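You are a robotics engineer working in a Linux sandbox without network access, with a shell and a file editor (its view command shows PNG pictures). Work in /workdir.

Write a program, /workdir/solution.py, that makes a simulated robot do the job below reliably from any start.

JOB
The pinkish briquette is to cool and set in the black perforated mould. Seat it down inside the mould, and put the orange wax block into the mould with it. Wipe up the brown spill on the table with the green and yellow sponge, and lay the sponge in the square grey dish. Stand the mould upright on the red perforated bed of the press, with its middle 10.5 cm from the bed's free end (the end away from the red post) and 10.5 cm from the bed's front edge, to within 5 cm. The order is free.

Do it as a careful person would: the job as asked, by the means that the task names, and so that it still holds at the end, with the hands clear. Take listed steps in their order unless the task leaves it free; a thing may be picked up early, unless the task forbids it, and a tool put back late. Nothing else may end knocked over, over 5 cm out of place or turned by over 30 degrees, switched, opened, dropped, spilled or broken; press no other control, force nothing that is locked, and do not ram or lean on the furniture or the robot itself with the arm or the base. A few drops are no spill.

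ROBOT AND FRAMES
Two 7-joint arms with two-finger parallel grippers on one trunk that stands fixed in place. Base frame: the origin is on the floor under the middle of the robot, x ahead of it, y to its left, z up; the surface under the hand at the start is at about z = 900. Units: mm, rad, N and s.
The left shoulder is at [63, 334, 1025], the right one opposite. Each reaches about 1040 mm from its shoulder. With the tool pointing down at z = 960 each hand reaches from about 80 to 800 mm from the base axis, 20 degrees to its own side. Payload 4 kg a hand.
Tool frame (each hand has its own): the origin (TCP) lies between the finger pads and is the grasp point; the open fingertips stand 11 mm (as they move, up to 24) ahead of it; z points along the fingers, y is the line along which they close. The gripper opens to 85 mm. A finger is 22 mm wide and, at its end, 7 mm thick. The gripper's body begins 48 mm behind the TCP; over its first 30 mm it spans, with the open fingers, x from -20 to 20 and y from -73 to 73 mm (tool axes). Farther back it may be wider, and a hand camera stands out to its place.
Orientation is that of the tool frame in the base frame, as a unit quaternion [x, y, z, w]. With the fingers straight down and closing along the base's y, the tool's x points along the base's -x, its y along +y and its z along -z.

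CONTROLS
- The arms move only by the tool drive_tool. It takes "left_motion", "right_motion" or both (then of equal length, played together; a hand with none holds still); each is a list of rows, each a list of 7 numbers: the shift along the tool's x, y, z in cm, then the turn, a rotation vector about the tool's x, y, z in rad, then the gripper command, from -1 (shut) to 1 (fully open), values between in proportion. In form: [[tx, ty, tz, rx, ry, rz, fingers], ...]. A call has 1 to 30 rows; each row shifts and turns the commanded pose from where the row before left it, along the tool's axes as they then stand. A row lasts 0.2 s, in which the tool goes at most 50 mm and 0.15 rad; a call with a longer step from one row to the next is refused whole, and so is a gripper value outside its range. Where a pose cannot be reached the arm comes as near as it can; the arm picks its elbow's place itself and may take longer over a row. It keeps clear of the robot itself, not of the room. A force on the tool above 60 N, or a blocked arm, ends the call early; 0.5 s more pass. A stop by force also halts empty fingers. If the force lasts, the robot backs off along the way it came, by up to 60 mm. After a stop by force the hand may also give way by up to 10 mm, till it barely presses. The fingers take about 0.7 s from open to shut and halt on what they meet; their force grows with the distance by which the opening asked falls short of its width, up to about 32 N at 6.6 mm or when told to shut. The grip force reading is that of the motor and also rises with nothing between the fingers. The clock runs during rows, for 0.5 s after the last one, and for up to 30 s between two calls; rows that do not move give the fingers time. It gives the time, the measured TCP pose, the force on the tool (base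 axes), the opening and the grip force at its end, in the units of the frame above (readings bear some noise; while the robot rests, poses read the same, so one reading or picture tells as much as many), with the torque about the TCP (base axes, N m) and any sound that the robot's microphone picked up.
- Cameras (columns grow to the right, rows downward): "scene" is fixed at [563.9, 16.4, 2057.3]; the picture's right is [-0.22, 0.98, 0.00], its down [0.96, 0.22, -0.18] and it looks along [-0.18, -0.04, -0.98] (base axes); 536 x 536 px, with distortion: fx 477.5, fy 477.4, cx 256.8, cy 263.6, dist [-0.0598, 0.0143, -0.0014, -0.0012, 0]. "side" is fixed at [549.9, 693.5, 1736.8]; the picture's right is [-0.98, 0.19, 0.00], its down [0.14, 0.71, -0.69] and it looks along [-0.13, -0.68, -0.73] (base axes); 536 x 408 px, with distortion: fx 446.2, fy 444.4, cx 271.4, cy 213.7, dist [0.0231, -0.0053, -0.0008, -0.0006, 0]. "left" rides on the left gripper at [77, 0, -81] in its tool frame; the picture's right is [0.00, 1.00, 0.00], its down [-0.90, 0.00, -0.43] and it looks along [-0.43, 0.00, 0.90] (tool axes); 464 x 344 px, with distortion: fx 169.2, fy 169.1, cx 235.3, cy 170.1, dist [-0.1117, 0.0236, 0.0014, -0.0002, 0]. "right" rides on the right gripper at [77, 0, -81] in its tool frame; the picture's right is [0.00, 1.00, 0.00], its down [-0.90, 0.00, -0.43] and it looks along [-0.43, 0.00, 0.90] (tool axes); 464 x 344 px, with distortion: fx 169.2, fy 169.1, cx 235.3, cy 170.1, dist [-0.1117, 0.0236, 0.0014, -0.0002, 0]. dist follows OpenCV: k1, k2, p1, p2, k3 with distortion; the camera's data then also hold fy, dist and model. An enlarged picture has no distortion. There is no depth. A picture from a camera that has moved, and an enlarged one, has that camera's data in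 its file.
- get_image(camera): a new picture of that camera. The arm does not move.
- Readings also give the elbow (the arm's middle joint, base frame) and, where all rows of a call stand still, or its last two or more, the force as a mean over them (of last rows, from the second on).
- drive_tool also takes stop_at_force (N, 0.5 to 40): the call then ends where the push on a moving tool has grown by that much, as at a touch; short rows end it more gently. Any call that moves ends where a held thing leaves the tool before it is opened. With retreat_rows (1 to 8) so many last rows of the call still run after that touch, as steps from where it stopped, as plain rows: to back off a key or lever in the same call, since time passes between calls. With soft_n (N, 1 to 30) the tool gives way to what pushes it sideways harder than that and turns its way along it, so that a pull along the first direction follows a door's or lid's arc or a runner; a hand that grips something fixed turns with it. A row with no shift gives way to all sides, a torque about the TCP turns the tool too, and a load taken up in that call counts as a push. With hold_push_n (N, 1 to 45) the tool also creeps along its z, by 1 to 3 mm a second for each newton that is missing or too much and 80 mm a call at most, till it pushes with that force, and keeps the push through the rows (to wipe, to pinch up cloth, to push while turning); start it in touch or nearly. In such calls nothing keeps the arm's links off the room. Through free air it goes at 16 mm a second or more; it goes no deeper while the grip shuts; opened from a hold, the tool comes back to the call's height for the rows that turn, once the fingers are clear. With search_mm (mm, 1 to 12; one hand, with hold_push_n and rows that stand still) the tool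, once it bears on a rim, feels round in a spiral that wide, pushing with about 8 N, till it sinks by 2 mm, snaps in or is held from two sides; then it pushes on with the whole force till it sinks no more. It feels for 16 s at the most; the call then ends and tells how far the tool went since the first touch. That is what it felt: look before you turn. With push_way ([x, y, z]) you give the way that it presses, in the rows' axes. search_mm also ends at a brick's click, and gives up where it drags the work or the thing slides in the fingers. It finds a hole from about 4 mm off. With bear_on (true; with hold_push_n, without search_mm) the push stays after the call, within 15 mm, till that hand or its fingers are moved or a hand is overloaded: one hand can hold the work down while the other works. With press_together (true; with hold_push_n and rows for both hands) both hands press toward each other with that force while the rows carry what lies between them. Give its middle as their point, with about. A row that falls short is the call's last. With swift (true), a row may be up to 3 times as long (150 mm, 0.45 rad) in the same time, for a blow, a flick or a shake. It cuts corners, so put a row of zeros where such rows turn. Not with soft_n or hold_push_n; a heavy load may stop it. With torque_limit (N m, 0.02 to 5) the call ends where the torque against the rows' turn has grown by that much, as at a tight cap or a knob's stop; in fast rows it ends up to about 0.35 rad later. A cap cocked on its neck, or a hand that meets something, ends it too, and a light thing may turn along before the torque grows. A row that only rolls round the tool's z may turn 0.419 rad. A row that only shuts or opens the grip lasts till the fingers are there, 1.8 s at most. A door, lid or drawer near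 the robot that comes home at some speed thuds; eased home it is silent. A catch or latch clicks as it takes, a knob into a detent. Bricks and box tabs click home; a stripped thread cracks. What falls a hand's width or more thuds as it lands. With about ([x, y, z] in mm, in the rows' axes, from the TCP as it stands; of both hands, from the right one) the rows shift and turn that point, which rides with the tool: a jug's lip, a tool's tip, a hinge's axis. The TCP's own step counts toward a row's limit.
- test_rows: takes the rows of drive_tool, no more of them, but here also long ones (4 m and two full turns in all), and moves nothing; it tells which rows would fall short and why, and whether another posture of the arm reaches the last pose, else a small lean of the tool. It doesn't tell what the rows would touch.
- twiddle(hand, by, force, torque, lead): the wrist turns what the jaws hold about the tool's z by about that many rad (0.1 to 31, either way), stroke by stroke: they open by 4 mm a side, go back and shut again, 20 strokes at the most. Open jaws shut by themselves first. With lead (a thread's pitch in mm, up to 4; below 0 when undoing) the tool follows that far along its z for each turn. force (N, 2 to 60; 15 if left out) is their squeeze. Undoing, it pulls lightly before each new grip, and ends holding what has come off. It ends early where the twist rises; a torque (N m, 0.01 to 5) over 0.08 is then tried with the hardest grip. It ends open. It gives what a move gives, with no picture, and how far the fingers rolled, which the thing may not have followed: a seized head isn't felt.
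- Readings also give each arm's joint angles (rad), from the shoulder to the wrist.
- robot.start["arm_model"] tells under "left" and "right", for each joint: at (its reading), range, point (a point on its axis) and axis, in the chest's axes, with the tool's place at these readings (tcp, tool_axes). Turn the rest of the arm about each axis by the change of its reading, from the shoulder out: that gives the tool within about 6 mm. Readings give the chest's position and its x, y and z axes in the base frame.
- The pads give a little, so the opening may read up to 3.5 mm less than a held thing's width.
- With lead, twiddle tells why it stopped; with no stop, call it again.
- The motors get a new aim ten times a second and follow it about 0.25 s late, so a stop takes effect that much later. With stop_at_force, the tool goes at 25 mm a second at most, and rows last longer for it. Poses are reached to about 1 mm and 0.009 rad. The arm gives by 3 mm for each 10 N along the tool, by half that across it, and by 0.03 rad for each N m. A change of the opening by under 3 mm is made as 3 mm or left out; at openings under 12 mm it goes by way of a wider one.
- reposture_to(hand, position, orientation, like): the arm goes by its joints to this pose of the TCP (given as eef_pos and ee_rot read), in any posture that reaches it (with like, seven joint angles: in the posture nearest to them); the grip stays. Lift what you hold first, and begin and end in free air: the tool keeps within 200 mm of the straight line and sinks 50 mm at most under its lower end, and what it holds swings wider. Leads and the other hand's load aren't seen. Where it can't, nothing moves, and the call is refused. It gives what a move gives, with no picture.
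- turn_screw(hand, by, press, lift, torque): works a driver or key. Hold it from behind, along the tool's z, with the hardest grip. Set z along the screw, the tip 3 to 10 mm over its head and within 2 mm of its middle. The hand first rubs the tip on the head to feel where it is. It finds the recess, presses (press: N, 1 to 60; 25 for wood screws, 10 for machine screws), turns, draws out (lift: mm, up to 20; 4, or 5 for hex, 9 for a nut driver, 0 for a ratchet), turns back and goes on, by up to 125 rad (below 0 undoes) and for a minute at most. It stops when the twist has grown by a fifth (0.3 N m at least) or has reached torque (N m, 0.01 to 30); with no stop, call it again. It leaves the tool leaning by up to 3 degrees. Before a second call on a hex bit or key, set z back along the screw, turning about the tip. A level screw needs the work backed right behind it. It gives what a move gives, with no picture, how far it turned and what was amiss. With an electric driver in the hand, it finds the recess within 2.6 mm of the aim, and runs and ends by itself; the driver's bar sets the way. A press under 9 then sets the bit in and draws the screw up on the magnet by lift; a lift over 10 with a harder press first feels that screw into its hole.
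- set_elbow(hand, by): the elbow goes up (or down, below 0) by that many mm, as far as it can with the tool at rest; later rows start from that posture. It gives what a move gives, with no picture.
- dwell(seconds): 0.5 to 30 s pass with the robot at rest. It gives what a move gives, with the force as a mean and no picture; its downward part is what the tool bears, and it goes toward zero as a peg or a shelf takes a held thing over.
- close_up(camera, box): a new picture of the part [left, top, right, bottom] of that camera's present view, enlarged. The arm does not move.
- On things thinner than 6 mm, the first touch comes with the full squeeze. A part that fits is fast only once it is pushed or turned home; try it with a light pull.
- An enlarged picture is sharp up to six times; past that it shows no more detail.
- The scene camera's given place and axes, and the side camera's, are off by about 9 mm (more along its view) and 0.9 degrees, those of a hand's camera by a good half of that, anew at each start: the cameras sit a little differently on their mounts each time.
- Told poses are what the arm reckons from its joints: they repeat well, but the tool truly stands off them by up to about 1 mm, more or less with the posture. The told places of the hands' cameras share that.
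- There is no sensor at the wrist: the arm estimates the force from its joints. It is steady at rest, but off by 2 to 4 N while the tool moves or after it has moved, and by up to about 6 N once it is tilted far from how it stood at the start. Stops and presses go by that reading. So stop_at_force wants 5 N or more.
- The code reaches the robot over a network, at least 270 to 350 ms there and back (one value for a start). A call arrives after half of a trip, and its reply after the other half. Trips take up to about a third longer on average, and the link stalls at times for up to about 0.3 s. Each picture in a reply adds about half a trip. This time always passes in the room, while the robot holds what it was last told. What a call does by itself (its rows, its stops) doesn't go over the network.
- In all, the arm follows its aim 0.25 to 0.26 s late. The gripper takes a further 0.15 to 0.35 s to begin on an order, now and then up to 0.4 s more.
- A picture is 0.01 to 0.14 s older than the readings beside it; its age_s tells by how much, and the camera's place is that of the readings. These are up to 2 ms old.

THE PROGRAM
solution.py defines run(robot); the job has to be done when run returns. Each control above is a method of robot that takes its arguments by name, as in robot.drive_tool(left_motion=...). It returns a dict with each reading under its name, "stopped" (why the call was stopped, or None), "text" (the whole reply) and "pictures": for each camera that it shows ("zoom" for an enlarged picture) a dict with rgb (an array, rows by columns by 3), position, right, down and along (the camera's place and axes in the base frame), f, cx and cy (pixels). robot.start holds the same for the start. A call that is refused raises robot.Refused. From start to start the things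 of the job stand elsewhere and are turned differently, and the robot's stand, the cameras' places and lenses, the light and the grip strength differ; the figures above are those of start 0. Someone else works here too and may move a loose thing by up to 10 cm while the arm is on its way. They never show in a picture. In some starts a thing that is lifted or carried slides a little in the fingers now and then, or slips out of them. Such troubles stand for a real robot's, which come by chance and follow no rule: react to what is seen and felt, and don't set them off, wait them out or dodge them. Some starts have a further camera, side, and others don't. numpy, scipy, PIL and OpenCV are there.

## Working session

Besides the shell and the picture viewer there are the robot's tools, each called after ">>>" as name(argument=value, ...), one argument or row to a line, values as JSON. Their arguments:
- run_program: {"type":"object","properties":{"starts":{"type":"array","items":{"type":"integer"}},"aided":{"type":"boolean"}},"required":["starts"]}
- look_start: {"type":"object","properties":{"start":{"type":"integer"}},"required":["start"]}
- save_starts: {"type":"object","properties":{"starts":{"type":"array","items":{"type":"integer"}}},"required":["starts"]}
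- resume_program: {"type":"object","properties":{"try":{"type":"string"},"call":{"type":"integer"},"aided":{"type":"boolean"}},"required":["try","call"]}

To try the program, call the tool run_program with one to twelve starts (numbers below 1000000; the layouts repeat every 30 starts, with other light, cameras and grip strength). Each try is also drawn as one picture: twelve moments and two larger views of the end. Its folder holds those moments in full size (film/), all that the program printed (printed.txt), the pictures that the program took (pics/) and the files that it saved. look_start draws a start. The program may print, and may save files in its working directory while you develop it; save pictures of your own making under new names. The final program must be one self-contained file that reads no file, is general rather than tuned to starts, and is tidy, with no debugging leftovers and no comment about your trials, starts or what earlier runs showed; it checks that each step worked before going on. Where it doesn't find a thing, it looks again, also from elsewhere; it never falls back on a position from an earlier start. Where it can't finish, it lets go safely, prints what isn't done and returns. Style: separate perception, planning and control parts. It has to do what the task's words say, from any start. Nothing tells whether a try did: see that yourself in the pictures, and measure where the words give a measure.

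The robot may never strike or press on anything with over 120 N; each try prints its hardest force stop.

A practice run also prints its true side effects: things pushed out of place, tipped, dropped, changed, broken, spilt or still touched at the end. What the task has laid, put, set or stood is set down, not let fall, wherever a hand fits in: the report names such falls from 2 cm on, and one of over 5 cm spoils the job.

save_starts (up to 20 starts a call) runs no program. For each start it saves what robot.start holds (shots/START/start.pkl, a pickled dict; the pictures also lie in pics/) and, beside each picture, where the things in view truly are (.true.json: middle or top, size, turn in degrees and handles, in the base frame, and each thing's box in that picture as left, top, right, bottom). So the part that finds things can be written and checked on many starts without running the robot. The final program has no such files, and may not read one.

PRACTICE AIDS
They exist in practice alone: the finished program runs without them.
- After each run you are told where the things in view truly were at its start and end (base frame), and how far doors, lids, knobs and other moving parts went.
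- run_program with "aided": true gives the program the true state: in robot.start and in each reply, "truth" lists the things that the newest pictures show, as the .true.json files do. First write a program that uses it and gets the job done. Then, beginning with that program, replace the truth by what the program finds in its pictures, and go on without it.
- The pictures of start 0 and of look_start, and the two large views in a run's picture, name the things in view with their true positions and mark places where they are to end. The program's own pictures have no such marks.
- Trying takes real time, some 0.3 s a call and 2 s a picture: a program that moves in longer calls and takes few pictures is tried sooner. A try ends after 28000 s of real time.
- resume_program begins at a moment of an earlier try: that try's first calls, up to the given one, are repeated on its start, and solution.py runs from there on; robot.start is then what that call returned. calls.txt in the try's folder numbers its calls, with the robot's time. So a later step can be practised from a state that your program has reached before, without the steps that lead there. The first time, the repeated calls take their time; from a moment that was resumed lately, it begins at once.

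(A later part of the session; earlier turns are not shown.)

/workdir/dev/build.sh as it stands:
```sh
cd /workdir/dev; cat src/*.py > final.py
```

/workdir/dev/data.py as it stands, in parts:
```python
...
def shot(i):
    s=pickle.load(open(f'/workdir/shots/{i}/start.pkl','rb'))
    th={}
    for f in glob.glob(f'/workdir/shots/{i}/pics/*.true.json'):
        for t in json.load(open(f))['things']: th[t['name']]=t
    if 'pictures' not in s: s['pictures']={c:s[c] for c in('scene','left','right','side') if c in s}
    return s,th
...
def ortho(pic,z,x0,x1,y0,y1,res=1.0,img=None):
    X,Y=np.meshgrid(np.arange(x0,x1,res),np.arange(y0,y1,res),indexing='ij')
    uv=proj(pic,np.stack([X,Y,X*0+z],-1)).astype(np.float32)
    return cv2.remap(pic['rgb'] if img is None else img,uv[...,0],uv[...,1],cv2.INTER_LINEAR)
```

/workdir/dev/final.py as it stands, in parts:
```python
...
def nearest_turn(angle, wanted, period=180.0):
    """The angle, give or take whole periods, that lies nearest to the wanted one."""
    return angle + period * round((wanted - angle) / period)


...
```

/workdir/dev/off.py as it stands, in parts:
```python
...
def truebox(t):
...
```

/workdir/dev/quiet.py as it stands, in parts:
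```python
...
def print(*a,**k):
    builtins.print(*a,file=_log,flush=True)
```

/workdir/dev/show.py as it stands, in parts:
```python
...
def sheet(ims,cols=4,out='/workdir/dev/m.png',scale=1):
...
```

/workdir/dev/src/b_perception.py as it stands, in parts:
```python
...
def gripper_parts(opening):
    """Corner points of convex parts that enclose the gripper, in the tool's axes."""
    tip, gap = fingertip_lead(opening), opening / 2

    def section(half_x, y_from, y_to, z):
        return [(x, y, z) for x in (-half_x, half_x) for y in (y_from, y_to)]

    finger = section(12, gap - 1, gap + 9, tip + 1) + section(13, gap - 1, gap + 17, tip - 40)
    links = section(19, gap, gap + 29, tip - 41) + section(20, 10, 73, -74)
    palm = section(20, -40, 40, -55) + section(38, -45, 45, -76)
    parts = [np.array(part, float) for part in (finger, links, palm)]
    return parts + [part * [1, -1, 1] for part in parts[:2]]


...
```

```bash
cd /workdir; cat dev/quiet.py; cat dev/lib1.py; cat dev/e6.py
```

```text
_log=open('log.txt','w')
import builtins
def print(*a,**k):
    builtins.print(*a,file=_log,flush=True)
import numpy as np, cv2, pickle
from scipy.spatial.transform import Rotation as Rot
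np.set_printoptions(precision=1, suppress=True, linewidth=160)
DOWN=np.diag([-1.,1,-1])
def Rz(a): return Rot.from_rotvec([0,0,a]).as_matrix()
def down(yaw, tilt=0.0):
    return Rz(np.radians(yaw))@DOWN@Rot.from_rotvec([0,np.radians(tilt),0]).as_matrix()
def u(a): return np.array([np.cos(np.radians(a)),np.sin(np.radians(a))])
class Arm:
    def __init__(s,robot,side):
        s.robot,s.side=robot,side; s.r=robot.start; s.g=float(np.clip(s.get('opening')/85*2-1,-1,1)); s.yaw=90. if side=="left" else -90.; s.sync()
    def sync(s):
        s.cp,s.cR=s.p,s.R
        y=s.cR[:,1]; a=np.degrees(np.arctan2(-y[0],y[1])); s.yaw=a+360*round((s.yaw-a)/360)
        M=down(s.yaw).T@s.cR; s.tilt=np.degrees(np.arctan2(M[0,2],M[2,2]))
    @property
    def p(s): return np.array(s.r[s.side+'_eef_pos'])
    @property
    def R(s): return Rot.from_quat(s.r[s.side+'_ee_rot']).as_matrix()
    def get(s,k): return s.r.get(s.side+'_'+k)
    def drive(s,rows,**kw):
        s.r=s.robot.drive_tool(**{s.side+'_motion':[[float(v) for v in r] for r in rows]},**kw)
        if s.r['stopped']: print('  STOP',s.r['stopped'][:200])
        for l in s.r['text'].split('\n'):
            if not l.startswith(('left_','right_','t:','chest','left joints allow','right joints allow','stopped')): print('   >>',l[:300])
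        return s.r['stopped']
    def move(s,p=None,yaw=None,tilt=None,step=40,rstep=7.5,tag='',**kw):
        p=s.cp if p is None else np.array(p,float); yaw=s.yaw if yaw is None else yaw; tilt=s.tilt if tilt is None else tilt
        n=int(max(1,np.ceil(np.linalg.norm(p-s.cp)/step),np.ceil(np.hypot(yaw-s.yaw,tilt-s.tilt)/rstep)))
        a=np.r_[s.cp,s.yaw,s.tilt]; b=np.r_[p,yaw,tilt]
        W=[a+(b-a)*(i+1)/n for i in range(n)]
        st=None
        for i in range(0,n,30):
            rows=[]
            for w in W[i:i+30]:
                R=down(w[3],w[4]); rows.append([*(s.cR.T@(w[:3]-s.cp)/10),*Rot.from_matrix(s.cR.T@R).as_rotvec(),s.g]); s.cp,s.cR,s.yaw,s.tilt=w[:3],R,w[3],w[4]
            st=s.drive(rows,**kw)
            if st or 'hold_push_n' in kw: s.sync()
            if st: break
        s.show(tag+' move err %s %.3f'%(s.p-p,np.linalg.norm(Rot.from_matrix(s.R.T@down(yaw,tilt)).as_rotvec())))
        return st
    def grip(s,mm,n=2,tag=''):
        s.g=float(np.clip(mm/85*2-1,-1,1)); s.drive([[0,0,0,0,0,0,s.g]]*n); s.show(tag+' grip %.1f'%mm)
    def rest(s,tag=''):
        s.drive([[0,0,0,0,0,0,s.g]]*3); s.show(tag+' rest')
    def show(s,tag):
        print('t=%.1f'%s.r['t'],s.side[0],tag,'p',s.p,'F',s.get('mean force') or s.get('wrist_force'),'T',s.get('wrist_torque'),'open',s.get('opening'),s.get('grasp_force'),'q',np.round(s.get('joint angles'),1),'el',np.round(s.get('elbow')))
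def truth(robot,name,cams=('scene','side','left','right')):
  for cam in cams:
    r=robot.get_image(camera=cam)
    for t in r['truth']:
        if name in t['name']:
            print('     truth',{k:v for k,v in t.items() if k in('name','centre','yaw','tilt','corners','top_z')}); return t
def proj(pic,P):
    d=np.atleast_2d(P)-pic['position']
    x=d@pic['right']/(d@pic['along']); y=d@pic['down']/(d@pic['along'])
    if 'dist' in pic:
        k1,k2,p1,p2,k3=pic['dist']; r2=x*x+y*y; k=1+k1*r2+k2*r2*r2
        x,y=x*k+2*p1*x*y+p2*(r2+2*x*x), y*k+p1*(r2+2*y*y)+2*p2*x*y
    return np.c_[pic['f']*x+pic['cx'],pic.get('fy',pic['f'])*y+pic['cy']]
def zoom(robot,cam,P,half=60):
    pic=robot.start['pictures'][cam]
    u,v=proj(pic,np.array(P,float))[0]
    h,w=pic['rgb'].shape[:2]
    return robot.close_up(camera=cam,box=[int(max(0,u-half)),int(max(0,v-half)),int(min(w,u+half)),int(min(h,v+half))])
def body(t):
    c=np.array(t['centre'][:2]); d=-u(t['yaw'])
    return c-20*d, t['yaw'], d
def near(a,ref,per=180): return a+per*round((ref-a)/per)
def sponge(t):
    c=np.array(t['corners'])[:,:2]; e=[c[1]-c[0],c[2]-c[1]]; e=max(e,key=np.linalg.norm)
    return np.array(t['centre'][:2]),np.degrees(np.arctan2(e[1],e[0]))
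import json
REC=[]
def snap(robot,cam,tag,A=None):
    r=robot.get_image(camera=cam)
    REC.append(dict(tag=tag,cam=cam,pic=r['pictures'][cam],truth=r['truth'],p=None if A is None else A.p,R=None if A is None else A.R,open=None if A is None else A.get('opening')))
    pickle.dump(REC,open('rec.pkl','wb'))
    return r['truth']
def see(robot,A,name,tag):
    for cam in (A.side,'scene','side'):
        if cam not in robot.start['pictures']: continue
        for t in snap(robot,cam,tag,A):
            if name in t['name']:
                print('     truth',tag,{k:v for k,v in t.items() if k in('name','centre','yaw','tilt','corners','top_z')}); return t
def go(A,*a,**k):
    A.sync(); return A.move(*a,**k)
def run(robot):
    L=Arm(robot,'left'); R=Arm(robot,'right')
    T={t['name']:t for t in robot.start['truth']}
    bed=np.array(T['press loading bed']['top'])
    for A,s,y in((R,-1,-250),(L,1,200)):
        REC.append(dict(tag='cal',cam=A.side,pic=robot.start['pictures'][A.side],truth=robot.start['truth'],p=A.p,R=A.R,open=85))
        for p,yaw,tilt in (((350,y,1180),90,25),((420,y,1180),180,25),((350,y+s*60,1170),260,15),((380,y,1150),150,-5)):
            go(A,p,s*yaw,tilt); A.rest(); snap(robot,A.side,'cal',A)
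        go(A,[280,s*450,1200],s*90,0)
    snap(robot,'scene','scene0')
    TM,TB,TW=30,35,25
    for attempt in range(3):
        c,yaw,d=body(see(robot,L,'mould','mould0'))
        L.grip(85)
        gy=near(90+yaw,180)
        go(L,[*c,1130],gy,TM)
        c,yaw,d=body(see(robot,L,'mould','mould1'))
        L.grip(25)
        gy=near(90+yaw,gy)
        go(L,[*(c-46*d),1045],gy,TM)
        c,yaw,d=body(see(robot,L,'mould','mould2'))
        gy=near(90+yaw,gy)
        back=-(down(gy,TM)@[0,0,6])[:2]
        go(L,[*(c-46*d+back),1045],gy,TM)
        if go(L,[*(c-46*d+back),983],step=5,stop_at_force=8): go(L,[*L.p[:2],1100]); continue
        L.grip(0)
        see(robot,L,'mould','mould_gripped')
        if go(L,[*(c-46*d+back),1063],step=10) or L.get('opening')<2: continue
        L.rest()
        see(robot,L,'mould','mould_lifted')
        off=(Rz(np.radians(180-gy))[:2,:2]@(-46*d+back))
        mid=np.array([bed[0]-270,bed[1]-30])
        if go(L,[*(mid+off),1063],180,TM,step=20,rstep=4): continue
        see(robot,L,'mould','mould_mid')
        if go(L,[*(bed[:2]+off-[3,0]),1063],180,TM,step=20):
            see(robot,L,'mould','mould_lost')
            go(L,[bed[0]-250,150,1150]); continue
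        L.rest()
        see(robot,L,'mould','mould_over')
        go(L,[*(bed[:2]+off-[3,0]),1018],step=4,stop_at_force=12)
        L.grip(25)
        go(L,[*(bed[:2]+off-[30,0]),1090])
        L.grip(85)
        go(L,[*(bed[:2]-[20,0]),1125],180,TB)
        see(robot,L,'mould','mould_bed')
        break
    go(L,[bed[0]-280,200,1130])
    see(robot,L,'mould','mould_bed_far')
    L.grip(85)
    for attempt in range(3):
        b=see(robot,L,'wet','briq0')
        gy=near(90+b['yaw'],180)
        go(L,[*b['centre'][:2],1080],gy,TB)
        b=see(robot,L,'wet','briq1')
        gy=near(90+b['yaw'],gy)
        go(L,[*b['centre'][:2],1000],gy,TB)
        b=see(robot,L,'wet','briq2')
        gy=near(90+b['yaw'],gy)
        back=-(down(gy,TB)@[-3,0,9])[:2]
        go(L,[*(b['centre'][:2]+back),990],gy,TB)
        if go(L,[*(b['centre'][:2]+back),957+17-14],step=5,stop_at_force=8): go(L,[*L.p[:2],1050]); continue
        L.grip(0)
        see(robot,L,'wet','briq_gripped')
        if go(L,[*(b['centre'][:2]+back),1000],step=10) or L.get('opening')<70: L.grip(85); go(L,[*L.cp[:2],1130]); continue
        L.rest()
        see(robot,L,'wet','briq_lifted')
        c,yaw,d=body(see(robot,L,'mould','mould_with_briq0'))
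        gy=near(90+yaw,180)
        back=-(down(gy,TB)@[-3,0,9])[:2]
        bad=go(L,[bed[0]-290,c[1]-100,1020],gy,TB,step=25) or go(L,[bed[0]-260,c[1]-100,1125],gy,TB,step=25)
        if not bad:
            see(robot,L,'wet','briq_side')
            bad=go(L,[bed[0]-260,c[1],1122],gy,TB,step=25) or go(L,[*(c+back),1122],gy,TB,step=25)
        if bad:
            see(robot,L,'wet','briq_lost')
            L.grip(85); go(L,[bed[0]-250,200,1130]); continue
        L.rest()
        see(robot,L,'wet','briq_over')
        go(L,[*(c+back),1118],gy,TB)
        go(L,[*(c+back),1055],step=5,stop_at_force=6)
        see(robot,L,'wet','briq_down')
        L.grip(85)
        go(L,[*(c+back-[20,0]),1125])
        see(robot,L,'wet','briq_in')
        break
    go(L,[bed[0]-280,200,1130])
    for attempt in range(3):
        w=see(robot,L,'wax b','wax0')
        gy=near(w['yaw'],200)
        go(L,[*(w['centre'][:2]-np.array([30,0])),1100],gy,TW)
        w=see(robot,L,'wax b','wax1')
        L.grip(60)
        go(L,[*w['centre'][:2],990],near(w['yaw'],gy),TW)
        w=see(robot,L,'wax b','wax2')
        gy=near(w['yaw'],gy)
        back=-(down(gy,TW)@[0,0,14])[:2]
        go(L,[*(w['centre'][:2]+back),960],gy,TW)
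        if go(L,[*(w['centre'][:2]+back),929],step=5,stop_at_force=8): go(L,[*L.p[:2],1050]); continue
        L.grip(0)
        see(robot,L,'wax b','wax_gripped')
        if go(L,[*(w['centre'][:2]-np.array([30,0])),1100],step=25) or L.get('opening')<20: continue
        c,yaw,d=body(see(robot,L,'mould','wax_lifted'))
        if go(L,[bed[0]-200,c[1],1100],near(90+yaw,180),step=25) or go(L,[*c,1100],step=25): see(robot,L,'wax b','wax_lost'); go(L,[bed[0]-250,200,1130]); continue
        see(robot,L,'wax b','wax_over')
        go(L,[*c,1025],step=5,stop_at_force=6)
        L.grip(48)
        go(L,[*(c-[20,0]),1120])
        L.grip(85)
        see(robot,L,'wax b','wax_in')
        break
    go(L,[bed[0]-280,200,1130])
    go(L,[280,450,1200],90,0)
    snap(robot,'scene','scene1')
    sp=bed[:2]+[-285,-270]
    go(R,[sp[0],sp[1],1080],-180,20); snap(robot,'right','spill0',R)
    TS=12
    for attempt in range(3):
        c,a=sponge(see(robot,R,'sponge','sponge0'))
        R.grip(85)
        go(R,[*c,1080],near(a,-180),TS)
        c,a=sponge(see(robot,R,'sponge','sponge1'))
        go(R,[*c,990],near(a,R.yaw),TS)
        c,a=sponge(see(robot,R,'sponge','sponge2'))
        go(R,[*c,965],near(a,R.yaw),TS)
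        if go(R,[*c,930],step=5,stop_at_force=8): go(R,[*R.p[:2],1050]); continue
        R.grip(54); R.grip(48)
        see(robot,R,'sponge','sponge_gripped')
        if go(R,[*c,980],step=25): continue
        R.rest()
        see(robot,R,'sponge','sponge_lifted')
        if go(R,[*(sp+[-45,-35]),980],-180,TS,step=25): continue
        go(R,[*(sp+[-45,-35]),945],-180,TS,step=25)
        go(R,[*(sp+[-45,-35]),915],step=3,stop_at_force=5)
        bad=False
        for dx,dy in((45,-35),(45,0),(-45,0),(-45,35),(45,35)):
            bad=bad or go(R,[*(sp+[dx,dy]),R.p[2]],-180,TS,step=10,hold_push_n=6)
        see(robot,R,'sponge','sponge_wiped')
        go(R,[*R.p[:2],980])
        if bad: continue
        if go(R,[*(sp+[0,-130]),1040],step=25): continue
        snap(robot,'right','spill1',R)
        t=see(robot,R,'dish','dish0')
        dy=near(t["yaw"],-180,90)
        if go(R,[*(t['centre'][:2]+np.array([-40,110])),1020],dy,TS,step=25): continue
        t=see(robot,R,'dish','dish1')
        if go(R,[*t['centre'][:2],970],dy,TS,step=25): continue
        see(robot,R,'sponge','sponge_over')
        go(R,[*t['centre'][:2],925],step=4,stop_at_force=5)
        R.grip(72)
        go(R,[*(t['centre'][:2]-np.array([20,0])),1040])
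        R.grip(85)
        see(robot,R,'sponge','sponge_in')
        break
    go(R,[280,-450,1200],-90,0)
    snap(robot,'scene','scene2')
```

```bash
cd /workdir; cat dev/rec.py dev/off.py dev/t4.py dev/t5.py dev/show.py
```

```text
import pickle,glob,numpy as np
np.set_printoptions(precision=1, suppress=True, linewidth=170)
def recs(pat='runs/01[01]_start*'):
    for d in sorted(glob.glob('/workdir/'+pat)):
        yield d.split('/')[-1],pickle.load(open(d+'/rec.pkl','rb'))
def tr(r,name):
    for t in r['truth']:
        if name in t['name']: return t
from rec import *
import final as F, cv2, os, types
from show import sheet
def tool(r): return types.SimpleNamespace(position=r['p'],axes=r['R'],opening=r['open']) if r['cam'] in('left','right') else None
def setup(n,R):
    f=f'/workdir/dev/cache_{n}.pkl'
    if os.path.exists(f): return pickle.load(open(f,'rb'))
    C={}
    for side in('left','right'):
        V=[F.View(r['pic'],tool(r)) for r in R if r['tag']=='cal' and r['cam']==side]
        m,k=F.calibrate_mount(V); C[side]=(m,np.median([v.wood for v in V],0)); print(n,side,m,k)
    pickle.dump(C,open(f,'wb')); return C
def view(C,r):
    if r['cam'] in C: return F.View(r['pic'],tool(r),*C[r['cam']])
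    return F.View(r['pic'])
def truebox(t):
    nm=t['name']
    if 'mould' in nm: return F.Box(F.MOULD,np.array(t['centre'])+20*F.direction(t['yaw']),F.turn('z',t['yaw']+90))
    if 'wet' in nm: return F.Box(F.BRIQUETTE,np.array(t['centre']),F.turn('z',t['yaw']+90))
    if 'wax b' in nm: return F.Box(F.WAX,np.array(t['centre']),F.turn('z',t['yaw']))
    if 'dish' in nm: return F.Box(F.DISH,np.array(t['centre']),F.turn('z',t['yaw']))
    if 'loading' in nm: return F.Box(F.BED,np.array(t['top'])+[1.5,-118.5,-22.5],F.turn('z',90))
    if 'sponge' in nm:
        c=np.array(t['corners'])[:,:2]; e=max([c[1]-c[0],c[2]-c[1]],key=np.linalg.norm)
        return F.Box(F.SPONGE,np.array(t['centre']),F.turn('z',np.degrees(np.arctan2(e[1],e[0]))))
KEY={F.MOULD:'mould',F.BRIQUETTE:'wet',F.WAX:'wax b',F.DISH:'dish',F.BED:'loading',F.SPONGE:'sponge'}
def err(b,t):
    per=90 if b.thing is F.DISH else 180
    return np.r_[t.to_local(b.centre),F.nearest_turn(b.yaw,t.yaw,per)-t.yaw]
def paint(v):
    im=(v.rgb*0.45).astype(np.uint8)
    for c,col in((F.BLACK,(0,0,160)),(F.GREY,(200,200,200)),(F.PINK,(255,0,255)),(F.ORANGE,(255,140,0)),(F.GREEN,(0,255,0)),(F.YELLOW,(255,255,0)),(F.RED,(255,0,0)),(F.BLUE,(0,255,255)),(F.BROWN,(255,255,255))):
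        im[v.mask(c)>0]=col
    h=v.seen<.5; im[h]=v.rgb[h]//2+np.array([0,40,0],np.uint8)
    return im
def draw(v,b,im=None,col=(0,255,0)):
    im=(255*(v.rgb/255.)**.7).astype(np.uint8) if im is None else im
    for p in F.silhouette(v,b)[1]: im[int(round(p[1])),int(round(p[0]))]=col
    return im
from off import *
import time,sys
E={}
def rec(k,n,b,t,V):
    if b is None: print('MISS',k,n); return
    e=err(b,t); ag=F.fit(V,b)[1]; E.setdefault(k,[]).append(np.r_[e,ag,F.filling(V,b)])
    if np.abs(e[:2]).max()>(30 if 'scene' in k[1] else 5) or abs(e[3])>4: print('BAD',k,n,e)
for n,R in recs():
    C=setup(n,R); cal=[r for r in R if r['tag']=='cal']; V=[view(C,r) for r in cal]
    t0=time.time(); ok=F.table_outline(V); g=F.Grid.workspace(4)
    sc=[r for r in R if r['tag']=='scene0'][0]; S=[view(C,sc)]
    for th,key in KEY.items():
        t=truebox([tr(r,key) for r in cal+[sc] if tr(r,key)][0])
        rec((th.name,'survey'),n,F.locate(V,th,900,g,ok),t,V)
        rec((th.name,'scene'),n,F.locate(S,th,900,g,ok),t,S)
    t1=time.time()
    for th,tags in((F.MOULD,'mould1 mould2 mould_gripped mould_bed mould_bed_far briq_side'),(F.BRIQUETTE,'briq1 briq2 briq_gripped'),(F.WAX,'wax1 wax2 wax_gripped wax_in'),(F.SPONGE,'sponge1 sponge2 sponge_in'),(F.DISH,'dish1 dish0')):
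        for r in R:
            if r['tag'] in tags.split() and r['cam'] in C and tr(r,KEY[th]):
                t=truebox(tr(r,KEY[th])); v=[view(C,r)]
                rec((th.name,r['tag']),n,F.locate(v,th,round(t.bottom),F.Grid.around(t.centre,230,3),ok),t,v)
    print(n,'%.1f %.1f'%(t1-t0,time.time()-t1))
np.set_printoptions(precision=2)
for k,v in E.items():
    v=np.array(v); print('%-32s'%(k,),len(v),'mean',v.mean(0)[[0,1,3]],'max',np.abs(v).max(0)[[0,1,3]],'min agree/fill',v.min(0)[4:])
from off import *
import sys
th={'mould':F.MOULD,'briq':F.BRIQUETTE,'wax':F.WAX,'sponge':F.SPONGE,'dish':F.DISH}[sys.argv[1]]; tags=sys.argv[2].split(',')
ims=[]
for n,R in recs(sys.argv[3]):
    C=setup(n,R)
    for r in R:
        if r['tag'] in tags and r['cam'] in C:
            t=truebox(tr(r,KEY[th])); v=view(C,r)
            b=F.locate([v],th,round(t.bottom),F.Grid.around(t.centre,230,3),lambda p:p[...,0]>0)
            k=3; im=cv2.resize((255*(v.rgb/255.)**.6).astype(np.uint8),None,fx=k,fy=k,interpolation=cv2.INTER_CUBIC)
            h=cv2.resize(v.seen,None,fx=k,fy=k)<.5; im[h,1]=np.minimum(im[h,1].astype(int)+25,255)
            for B,col in((t,(0,255,0)),(b,(255,0,255))):
                if B is not None:
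                    for p in F.silhouette(v,B)[1]: cv2.circle(im,tuple(np.round((p+.5)*k-.5).astype(int).tolist()),1,col,-1)
            u=int(v.project(t.centre)[0]*k); u=np.clip(u,300,im.shape[1]-300)
            print(n,r['tag'],None if b is None else (b.centre-t.centre,r['R'].T@(b.centre-t.centre)))
            ims.append((n+r['tag'],im[250:1100,u-300:u+300]))
sheet(ims,4,scale=.85)
import sys,cv2
from rec import *
def sheet(ims,cols=4,out='/workdir/dev/m.png',scale=1):
    o=[]
    h=max(i.shape[0] for _,i in ims); w=max(i.shape[1] for _,i in ims)
    for t,im in ims:
        im=np.pad(im,((0,h-im.shape[0]),(0,w-im.shape[1]),(0,0)))[:,:,::-1].copy()
        if scale!=1: im=cv2.resize(im,None,fx=scale,fy=scale,interpolation=cv2.INTER_CUBIC if scale>1 else cv2.INTER_AREA)
        cv2.putText(im,t,(4,14),0,0.45,(0,255,255),1); o.append(im)
    while len(o)%cols: o.append(np.zeros_like(o[0]))
    cv2.imwrite(out,np.vstack([np.hstack(o[i:i+cols]) for i in range(0,len(o),cols)]))
if __name__=='__main__':
    pat=sys.argv[1]; tags=sys.argv[2].split(',')
    sheet([(n[4:]+' '+r['tag'],r['pic']['rgb']) for n,R in recs(pat) for r in R if r['tag'] in tags or tags==['all']],int(sys.argv[3]) if len(sys.argv)>3 else 4)
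```

View /workdir/start0/pics/000_scene.png

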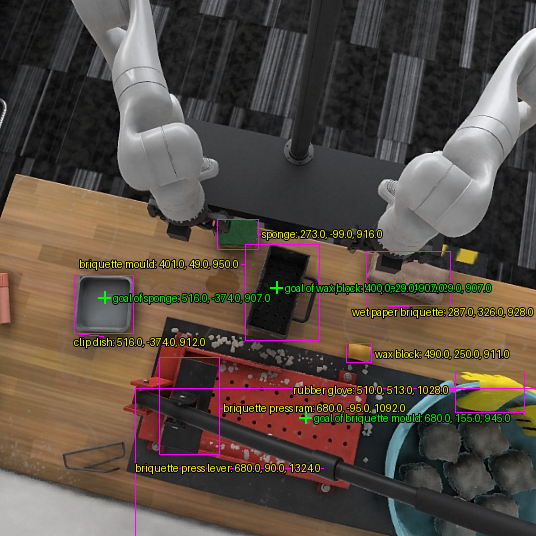

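View /workdir/start0/pics/000_side.png

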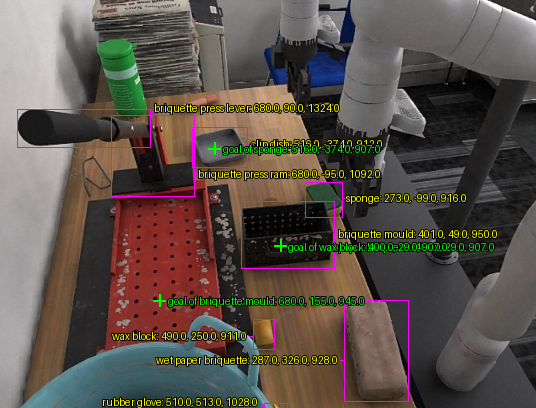

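```bash
cd /workdir; ls shots; ls runs/011_start30 runs/011_start30/film; cat runs/011_start30/printed.txt | head -50; python3 - <<'E'
import json,glob
for t in json.load(open('shots/0/pics/000_scene.true.json')) if glob.glob('shots/0/pics/000_scene.true.json') else []: print(t)
print(glob.glob('shots/0/*')+glob.glob('shots/0/pics/*'))
E
cat dev/data.py dev/tab.py
```

```text
0
1
10
11
12
13
14
15
16
17
18
19
2
3
4
5
6
7
8
9
runs/011_start30:
calls.txt
film
film.png
log.txt
pics
printed.txt
rec.pkl
solution.py

runs/011_start30/film:
00_0s.png
01_16s.png
02_39s.png
03_57s.png
04_73s.png
05_92s.png
06_114s.png
07_137s.png
08_162s.png
09_181s.png
10_225s.png
11_248s.png
time_s
things
['shots/0/start.pkl', 'shots/0/pics', 'shots/0/pics/000_scene.png', 'shots/0/pics/000_left.json', 'shots/0/pics/000_left.png', 'shots/0/pics/000_side.true.json', 'shots/0/pics/000_scene.json', 'shots/0/pics/000_scene.true.json', 'shots/0/pics/000_right.true.json', 'shots/0/pics/000_right.png', 'shots/0/pics/000_left.true.json', 'shots/0/pics/000_side.json', 'shots/0/pics/000_right.json', 'shots/0/pics/000_side.png']
import json,glob,pickle,numpy as np,cv2,os
from scipy.spatial.transform import Rotation as Rot
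def load_pic(png):
    d=json.load(open(png[:-4]+'.json')); p={k:(np.array(v) if isinstance(v,list) else v) for k,v in d.items()}
    p['rgb']=cv2.imread(png)[:,:,::-1].copy(); return p
def shot(i):
    s=pickle.load(open(f'/workdir/shots/{i}/start.pkl','rb'))
    th={}
    for f in glob.glob(f'/workdir/shots/{i}/pics/*.true.json'):
        for t in json.load(open(f))['things']: th[t['name']]=t
    if 'pictures' not in s: s['pictures']={c:s[c] for c in('scene','left','right','side') if c in s}
    return s,th
def proj(pic,P):
    d=P-pic['position']; z=d@pic['along']
    x=d@pic['right']/z; y=d@pic['down']/z
    if 'dist' in pic:
        k1,k2,p1,p2,k3=pic['dist']; r2=x*x+y*y; k=1+k1*r2+k2*r2*r2
        x,y=x*k+2*p1*x*y+p2*(r2+2*x*x), y*k+p1*(r2+2*y*y)+2*p2*x*y
    return np.stack([pic['f']*x+pic['cx'],pic.get('fy',pic['f'])*y+pic['cy']],-1)
def ortho(pic,z,x0,x1,y0,y1,res=1.0,img=None):
    X,Y=np.meshgrid(np.arange(x0,x1,res),np.arange(y0,y1,res),indexing='ij')
    uv=proj(pic,np.stack([X,Y,X*0+z],-1)).astype(np.float32)
    return cv2.remap(pic['rgb'] if img is None else img,uv[...,0],uv[...,1],cv2.INTER_LINEAR)
import json,glob,pickle,sys
import numpy as np
for i in range(30):
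    try: s=pickle.load(open(f'shots/{i}/start.pkl','rb'))
    except: continue
    th={}
    for f in glob.glob(f'shots/{i}/pics/*.true.json'):
        for t in json.load(open(f))['things']: th[t['name']]=t
    print('==',i,list(s['pictures']) if 'pictures' in s else [k for k in s if k in('scene','side')], s['left_eef_pos'], s['right_eef_pos'], s['chest position'], 'cam', s['scene']['position'] if 'scene' in s else s['pictures']['scene']['position'])
    for n,t in th.items():
        t={k:v for k,v in t.items() if k not in('name','box','tilt','moves','now','shut_open','own_corners')}
        if n in('rubber glove','briquette press ram'): continue
        print('   ',n,t)
```

```bash
cd /workdir/dev; cat > t6.py <<'E'
from data import *
from off import truebox,F
from show import sheet
ims=[]
for i in range(20):
    s,th=shot(i)
    bed=np.array(th['press loading bed']['top']) if 'press loading bed' in th else None
    o='%2d bed %s'%(i,None if bed is None else bed[:2])
    for k in('briquette mould','wet paper briquette','wax block','sponge','clip dish'):
        if k in th:
            b=truebox(th[k]); o+=' | %s %4d %4d %4d'%(k.split()[-1][:5],*b.centre[:2],th[k]['yaw'] if 'mould' in k else F.nearest_turn(b.yaw,0))
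    print(o, [k for k in th if k not in('briquette mould','wet paper briquette','wax block','sponge','clip dish','press loading bed','rubber glove','briquette press ram','briquette press lever')])
    im=ortho(s['pictures']['scene'],915,100,1000,-750,850,3.4)
    ims.append((str(i),im))
sheet(ims,4)
E
python3 t6.py
```

```text
 0 bed [680. 155.] | mould  399   29  -94 | briqu  287  326   83 | block  490  250  -89 | spong  273  -99  -79 | dish  516 -374   10 []
 1 bed [780. 205.] | mould  492   70  -77 | briqu  421  430   80 | block  590  300  -89 | spong  452 -264    0 | dish  437 -408   85 []
 2 bed [780. 155.] | mould  411   72   -1 | briqu  399  298   56 | block  590  250  -89 | spong  565 -248   74 | dish  489 -498   60 []
 3 bed [730. 155.] | mould  428  107  -89 | briqu  328  379  -85 | block  540  250  -89 | spong  512 -272   65 | dish  519 -458   69 []
 4 bed [730. 105.] | mould  452   46   97 | briqu  367  249   74 | block  540  200  -89 | spong  381 -336   40 | dish  712 -401   31 []
 5 bed [730. 155.] | mould  368   67  167 | briqu  440  320   89 | block  540  250  -89 | spong  389 -372   56 | dish  656 -423    6 []
 6 bed [680. 155.] | mould  420   80    0 | briqu  302  330   87 | block  490  250  -89 | spong  457 -270  -21 | dish  631 -368  -14 []
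 7 bed [730. 105.] | mould  402   51   99 | briqu  440  270   89 | block  540  200  -89 | spong  371 -318   46 | dish  544 -453   54 []
 8 bed [680. 155.] | mould  332   59    2 | briqu  390  320   89 | block  490  250  -89 | spong  314 -291   39 | dish  374 -440  -74 []
 9 bed [780. 155.] | mould  446   58    5 | briqu  490  320   89 | block  590  250  -89 | spong  403 -382   60 | dish  622 -355  -19 []
10 bed [730. 105.] | mould  453   58  101 | briqu  440  270   89 | block  540  200  -89 | spong  372 -350   16 | dish  504 -526   13 []
11 bed [730. 155.] | mould  470   80    0 | briqu  371  417  -77 | block  540  250  -89 | spong  420 -427   52 | dish  665 -375   58 []
12 bed [780. 155.] | mould  500   79 -178 | briqu  402  291  -88 | block  590  250  -89 | spong  479 -398   87 | dish  720 -380   59 []
13 bed [730. 205.] | mould  407   59  -85 | briqu  343  317   66 | block  540  300  -89 | spong  339 -266  -58 | dish  666 -352  -25 []
14 bed [730. 205.] | mould  446  130   -1 | briqu  341  403  -74 | block  540  300  -89 | spong  531 -276   -3 | dish  538 -419   26 []
15 bed [730. 205.] | mould  433  176   93 | briqu  369  399  -80 | block  540  300  -89 | spong  391 -287  -41 | dish  609 -415   54 []
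16 bed [780. 155.] | mould  520   80    0 | briqu  490  320   89 | block  590  250  -89 | spong  527 -274  -36 | dish  724 -367  -57 []
17 bed [730. 155.] | mould  452   88  177 | briqu  440  320   89 | block  540  250  -89 | spong  330 -194  -61 | dish  566 -414   21 []
18 bed [680. 155.] | mould  420   80    0 | briqu  390  320   89 | block  490  250  -89 | spong  287 -329   29 | dish  626 -445  -46 []
19 bed [730. 105.] | mould  388   22   77 | briqu  440  270   89 | block  540  200  -89 | spong  425 -414   80 | dish  678 -447   80 []
```

View /workdir/dev/m.png

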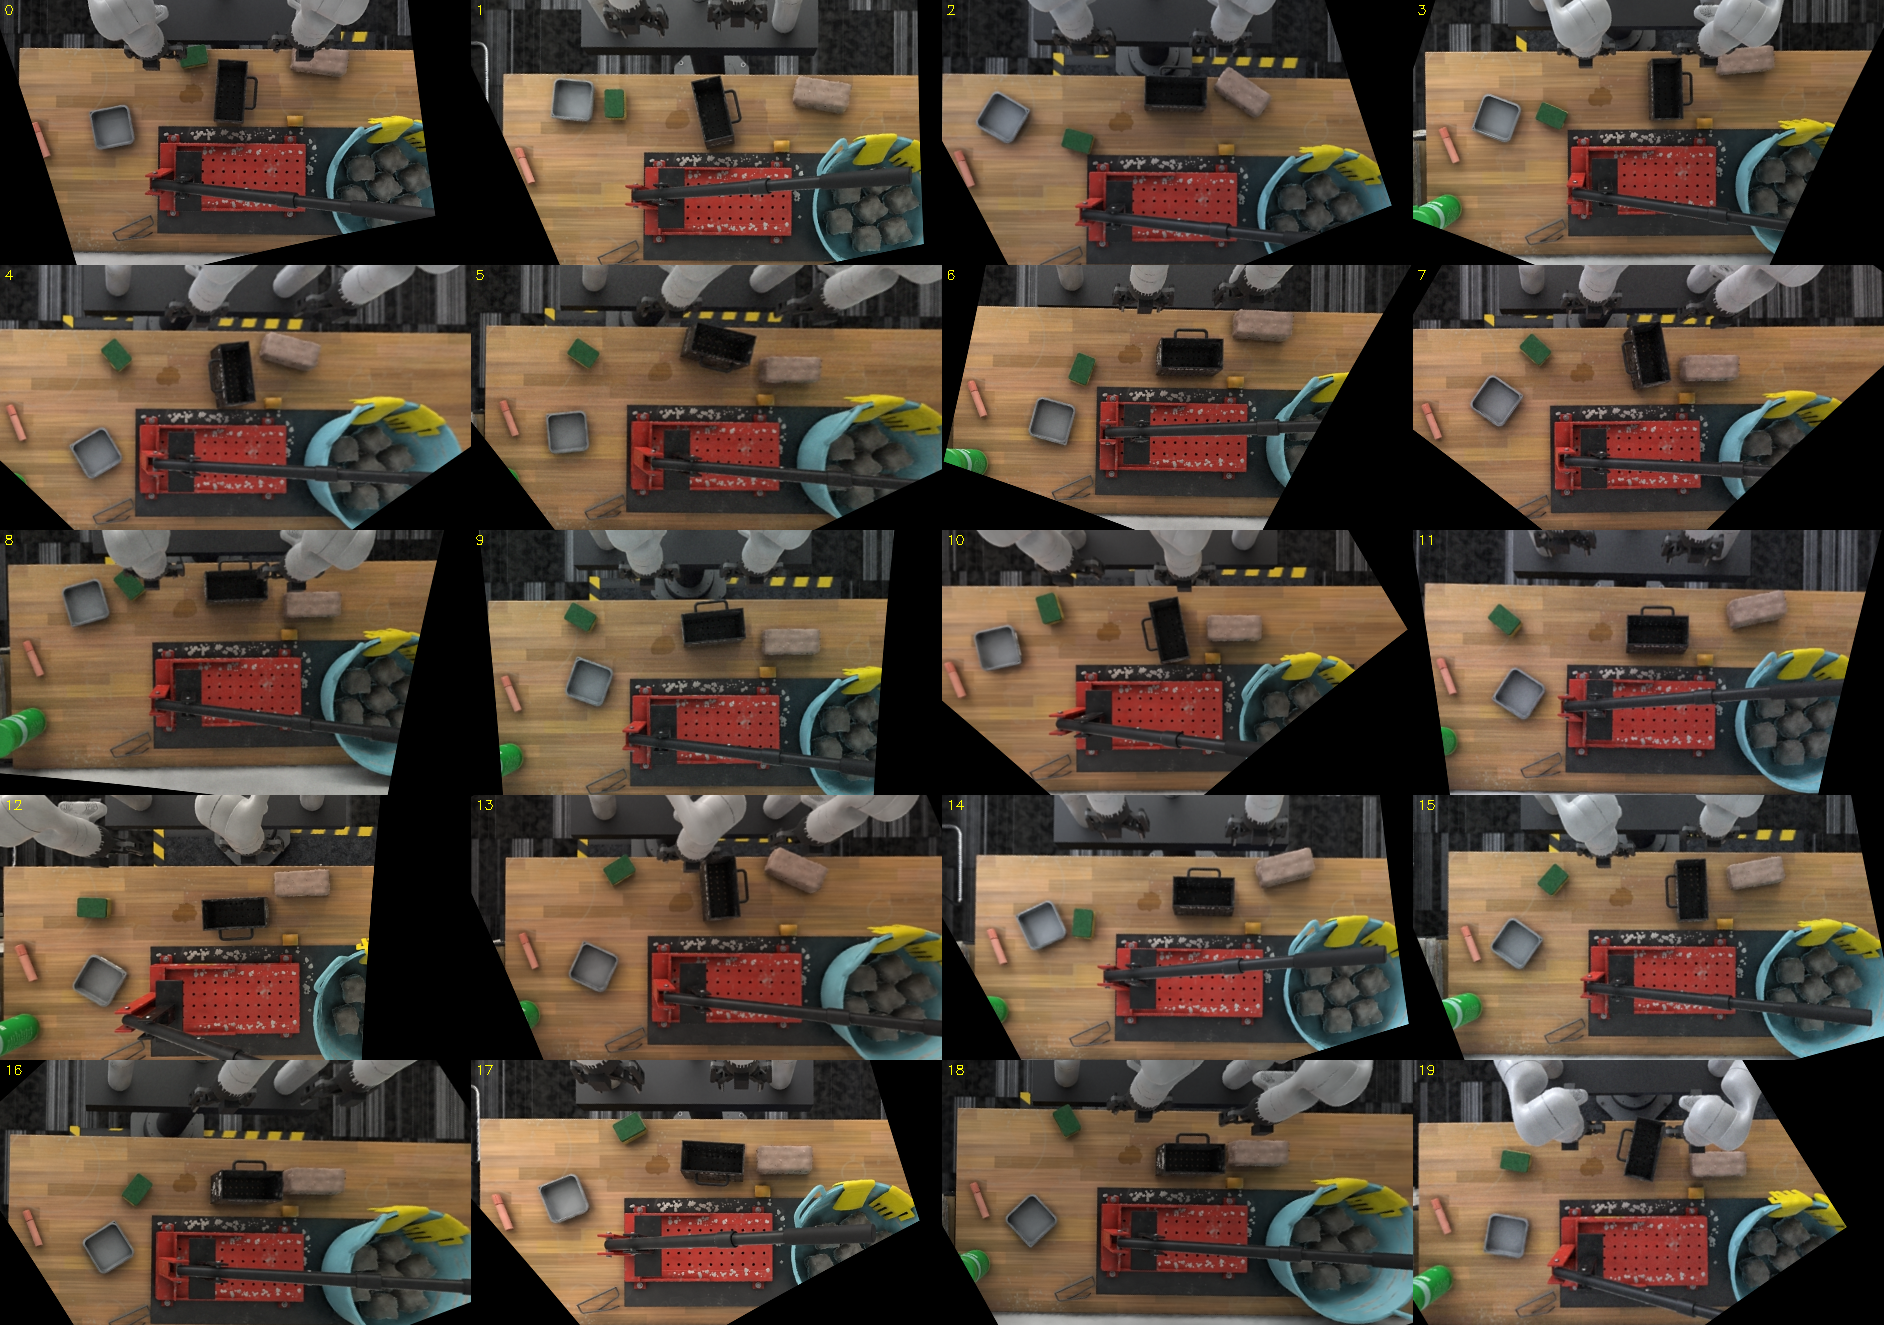

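```bash
cd /workdir/dev; sed -i 's/palm = section(20, -40, 40, -55)/palm = section(20, -42, 42, -51)/' src/b_perception.py; sh build.sh; python3 t5.py mould mould1,mould2,mould_gripped,mould_bed 'runs/011_start3[04]'
```

```text
011_start30 mould1 (array([ 3. , -0.1,  0. ]), array([ 2.6, -0.2,  1.5]))
011_start30 mould2 (array([ 2.8, -7.6,  0. ]), array([2.9, 7.3, 1.7]))
011_start30 mould_gripped (array([-0.4, 10.8,  0. ]), array([ -1.1, -10.7,  -0.5]))
011_start30 mould_bed (array([ 1.9, -1.8,  0. ]), array([1.5, 1.8, 1.1]))
011_start34 mould1 (array([ 0.3, -0.6,  0. ]), array([0.2, 0.6, 0.1]))
011_start34 mould2 (array([-2. , -1.2,  0. ]), array([-1.8,  1. , -1.1]))
011_start34 mould_gripped (array([-2.6,  0.3,  0. ]), array([-2.2, -0.6, -1.3]))
011_start34 mould_bed (array([ 0.2, -2.1,  0. ]), array([0.2, 2.1, 0.1]))
```

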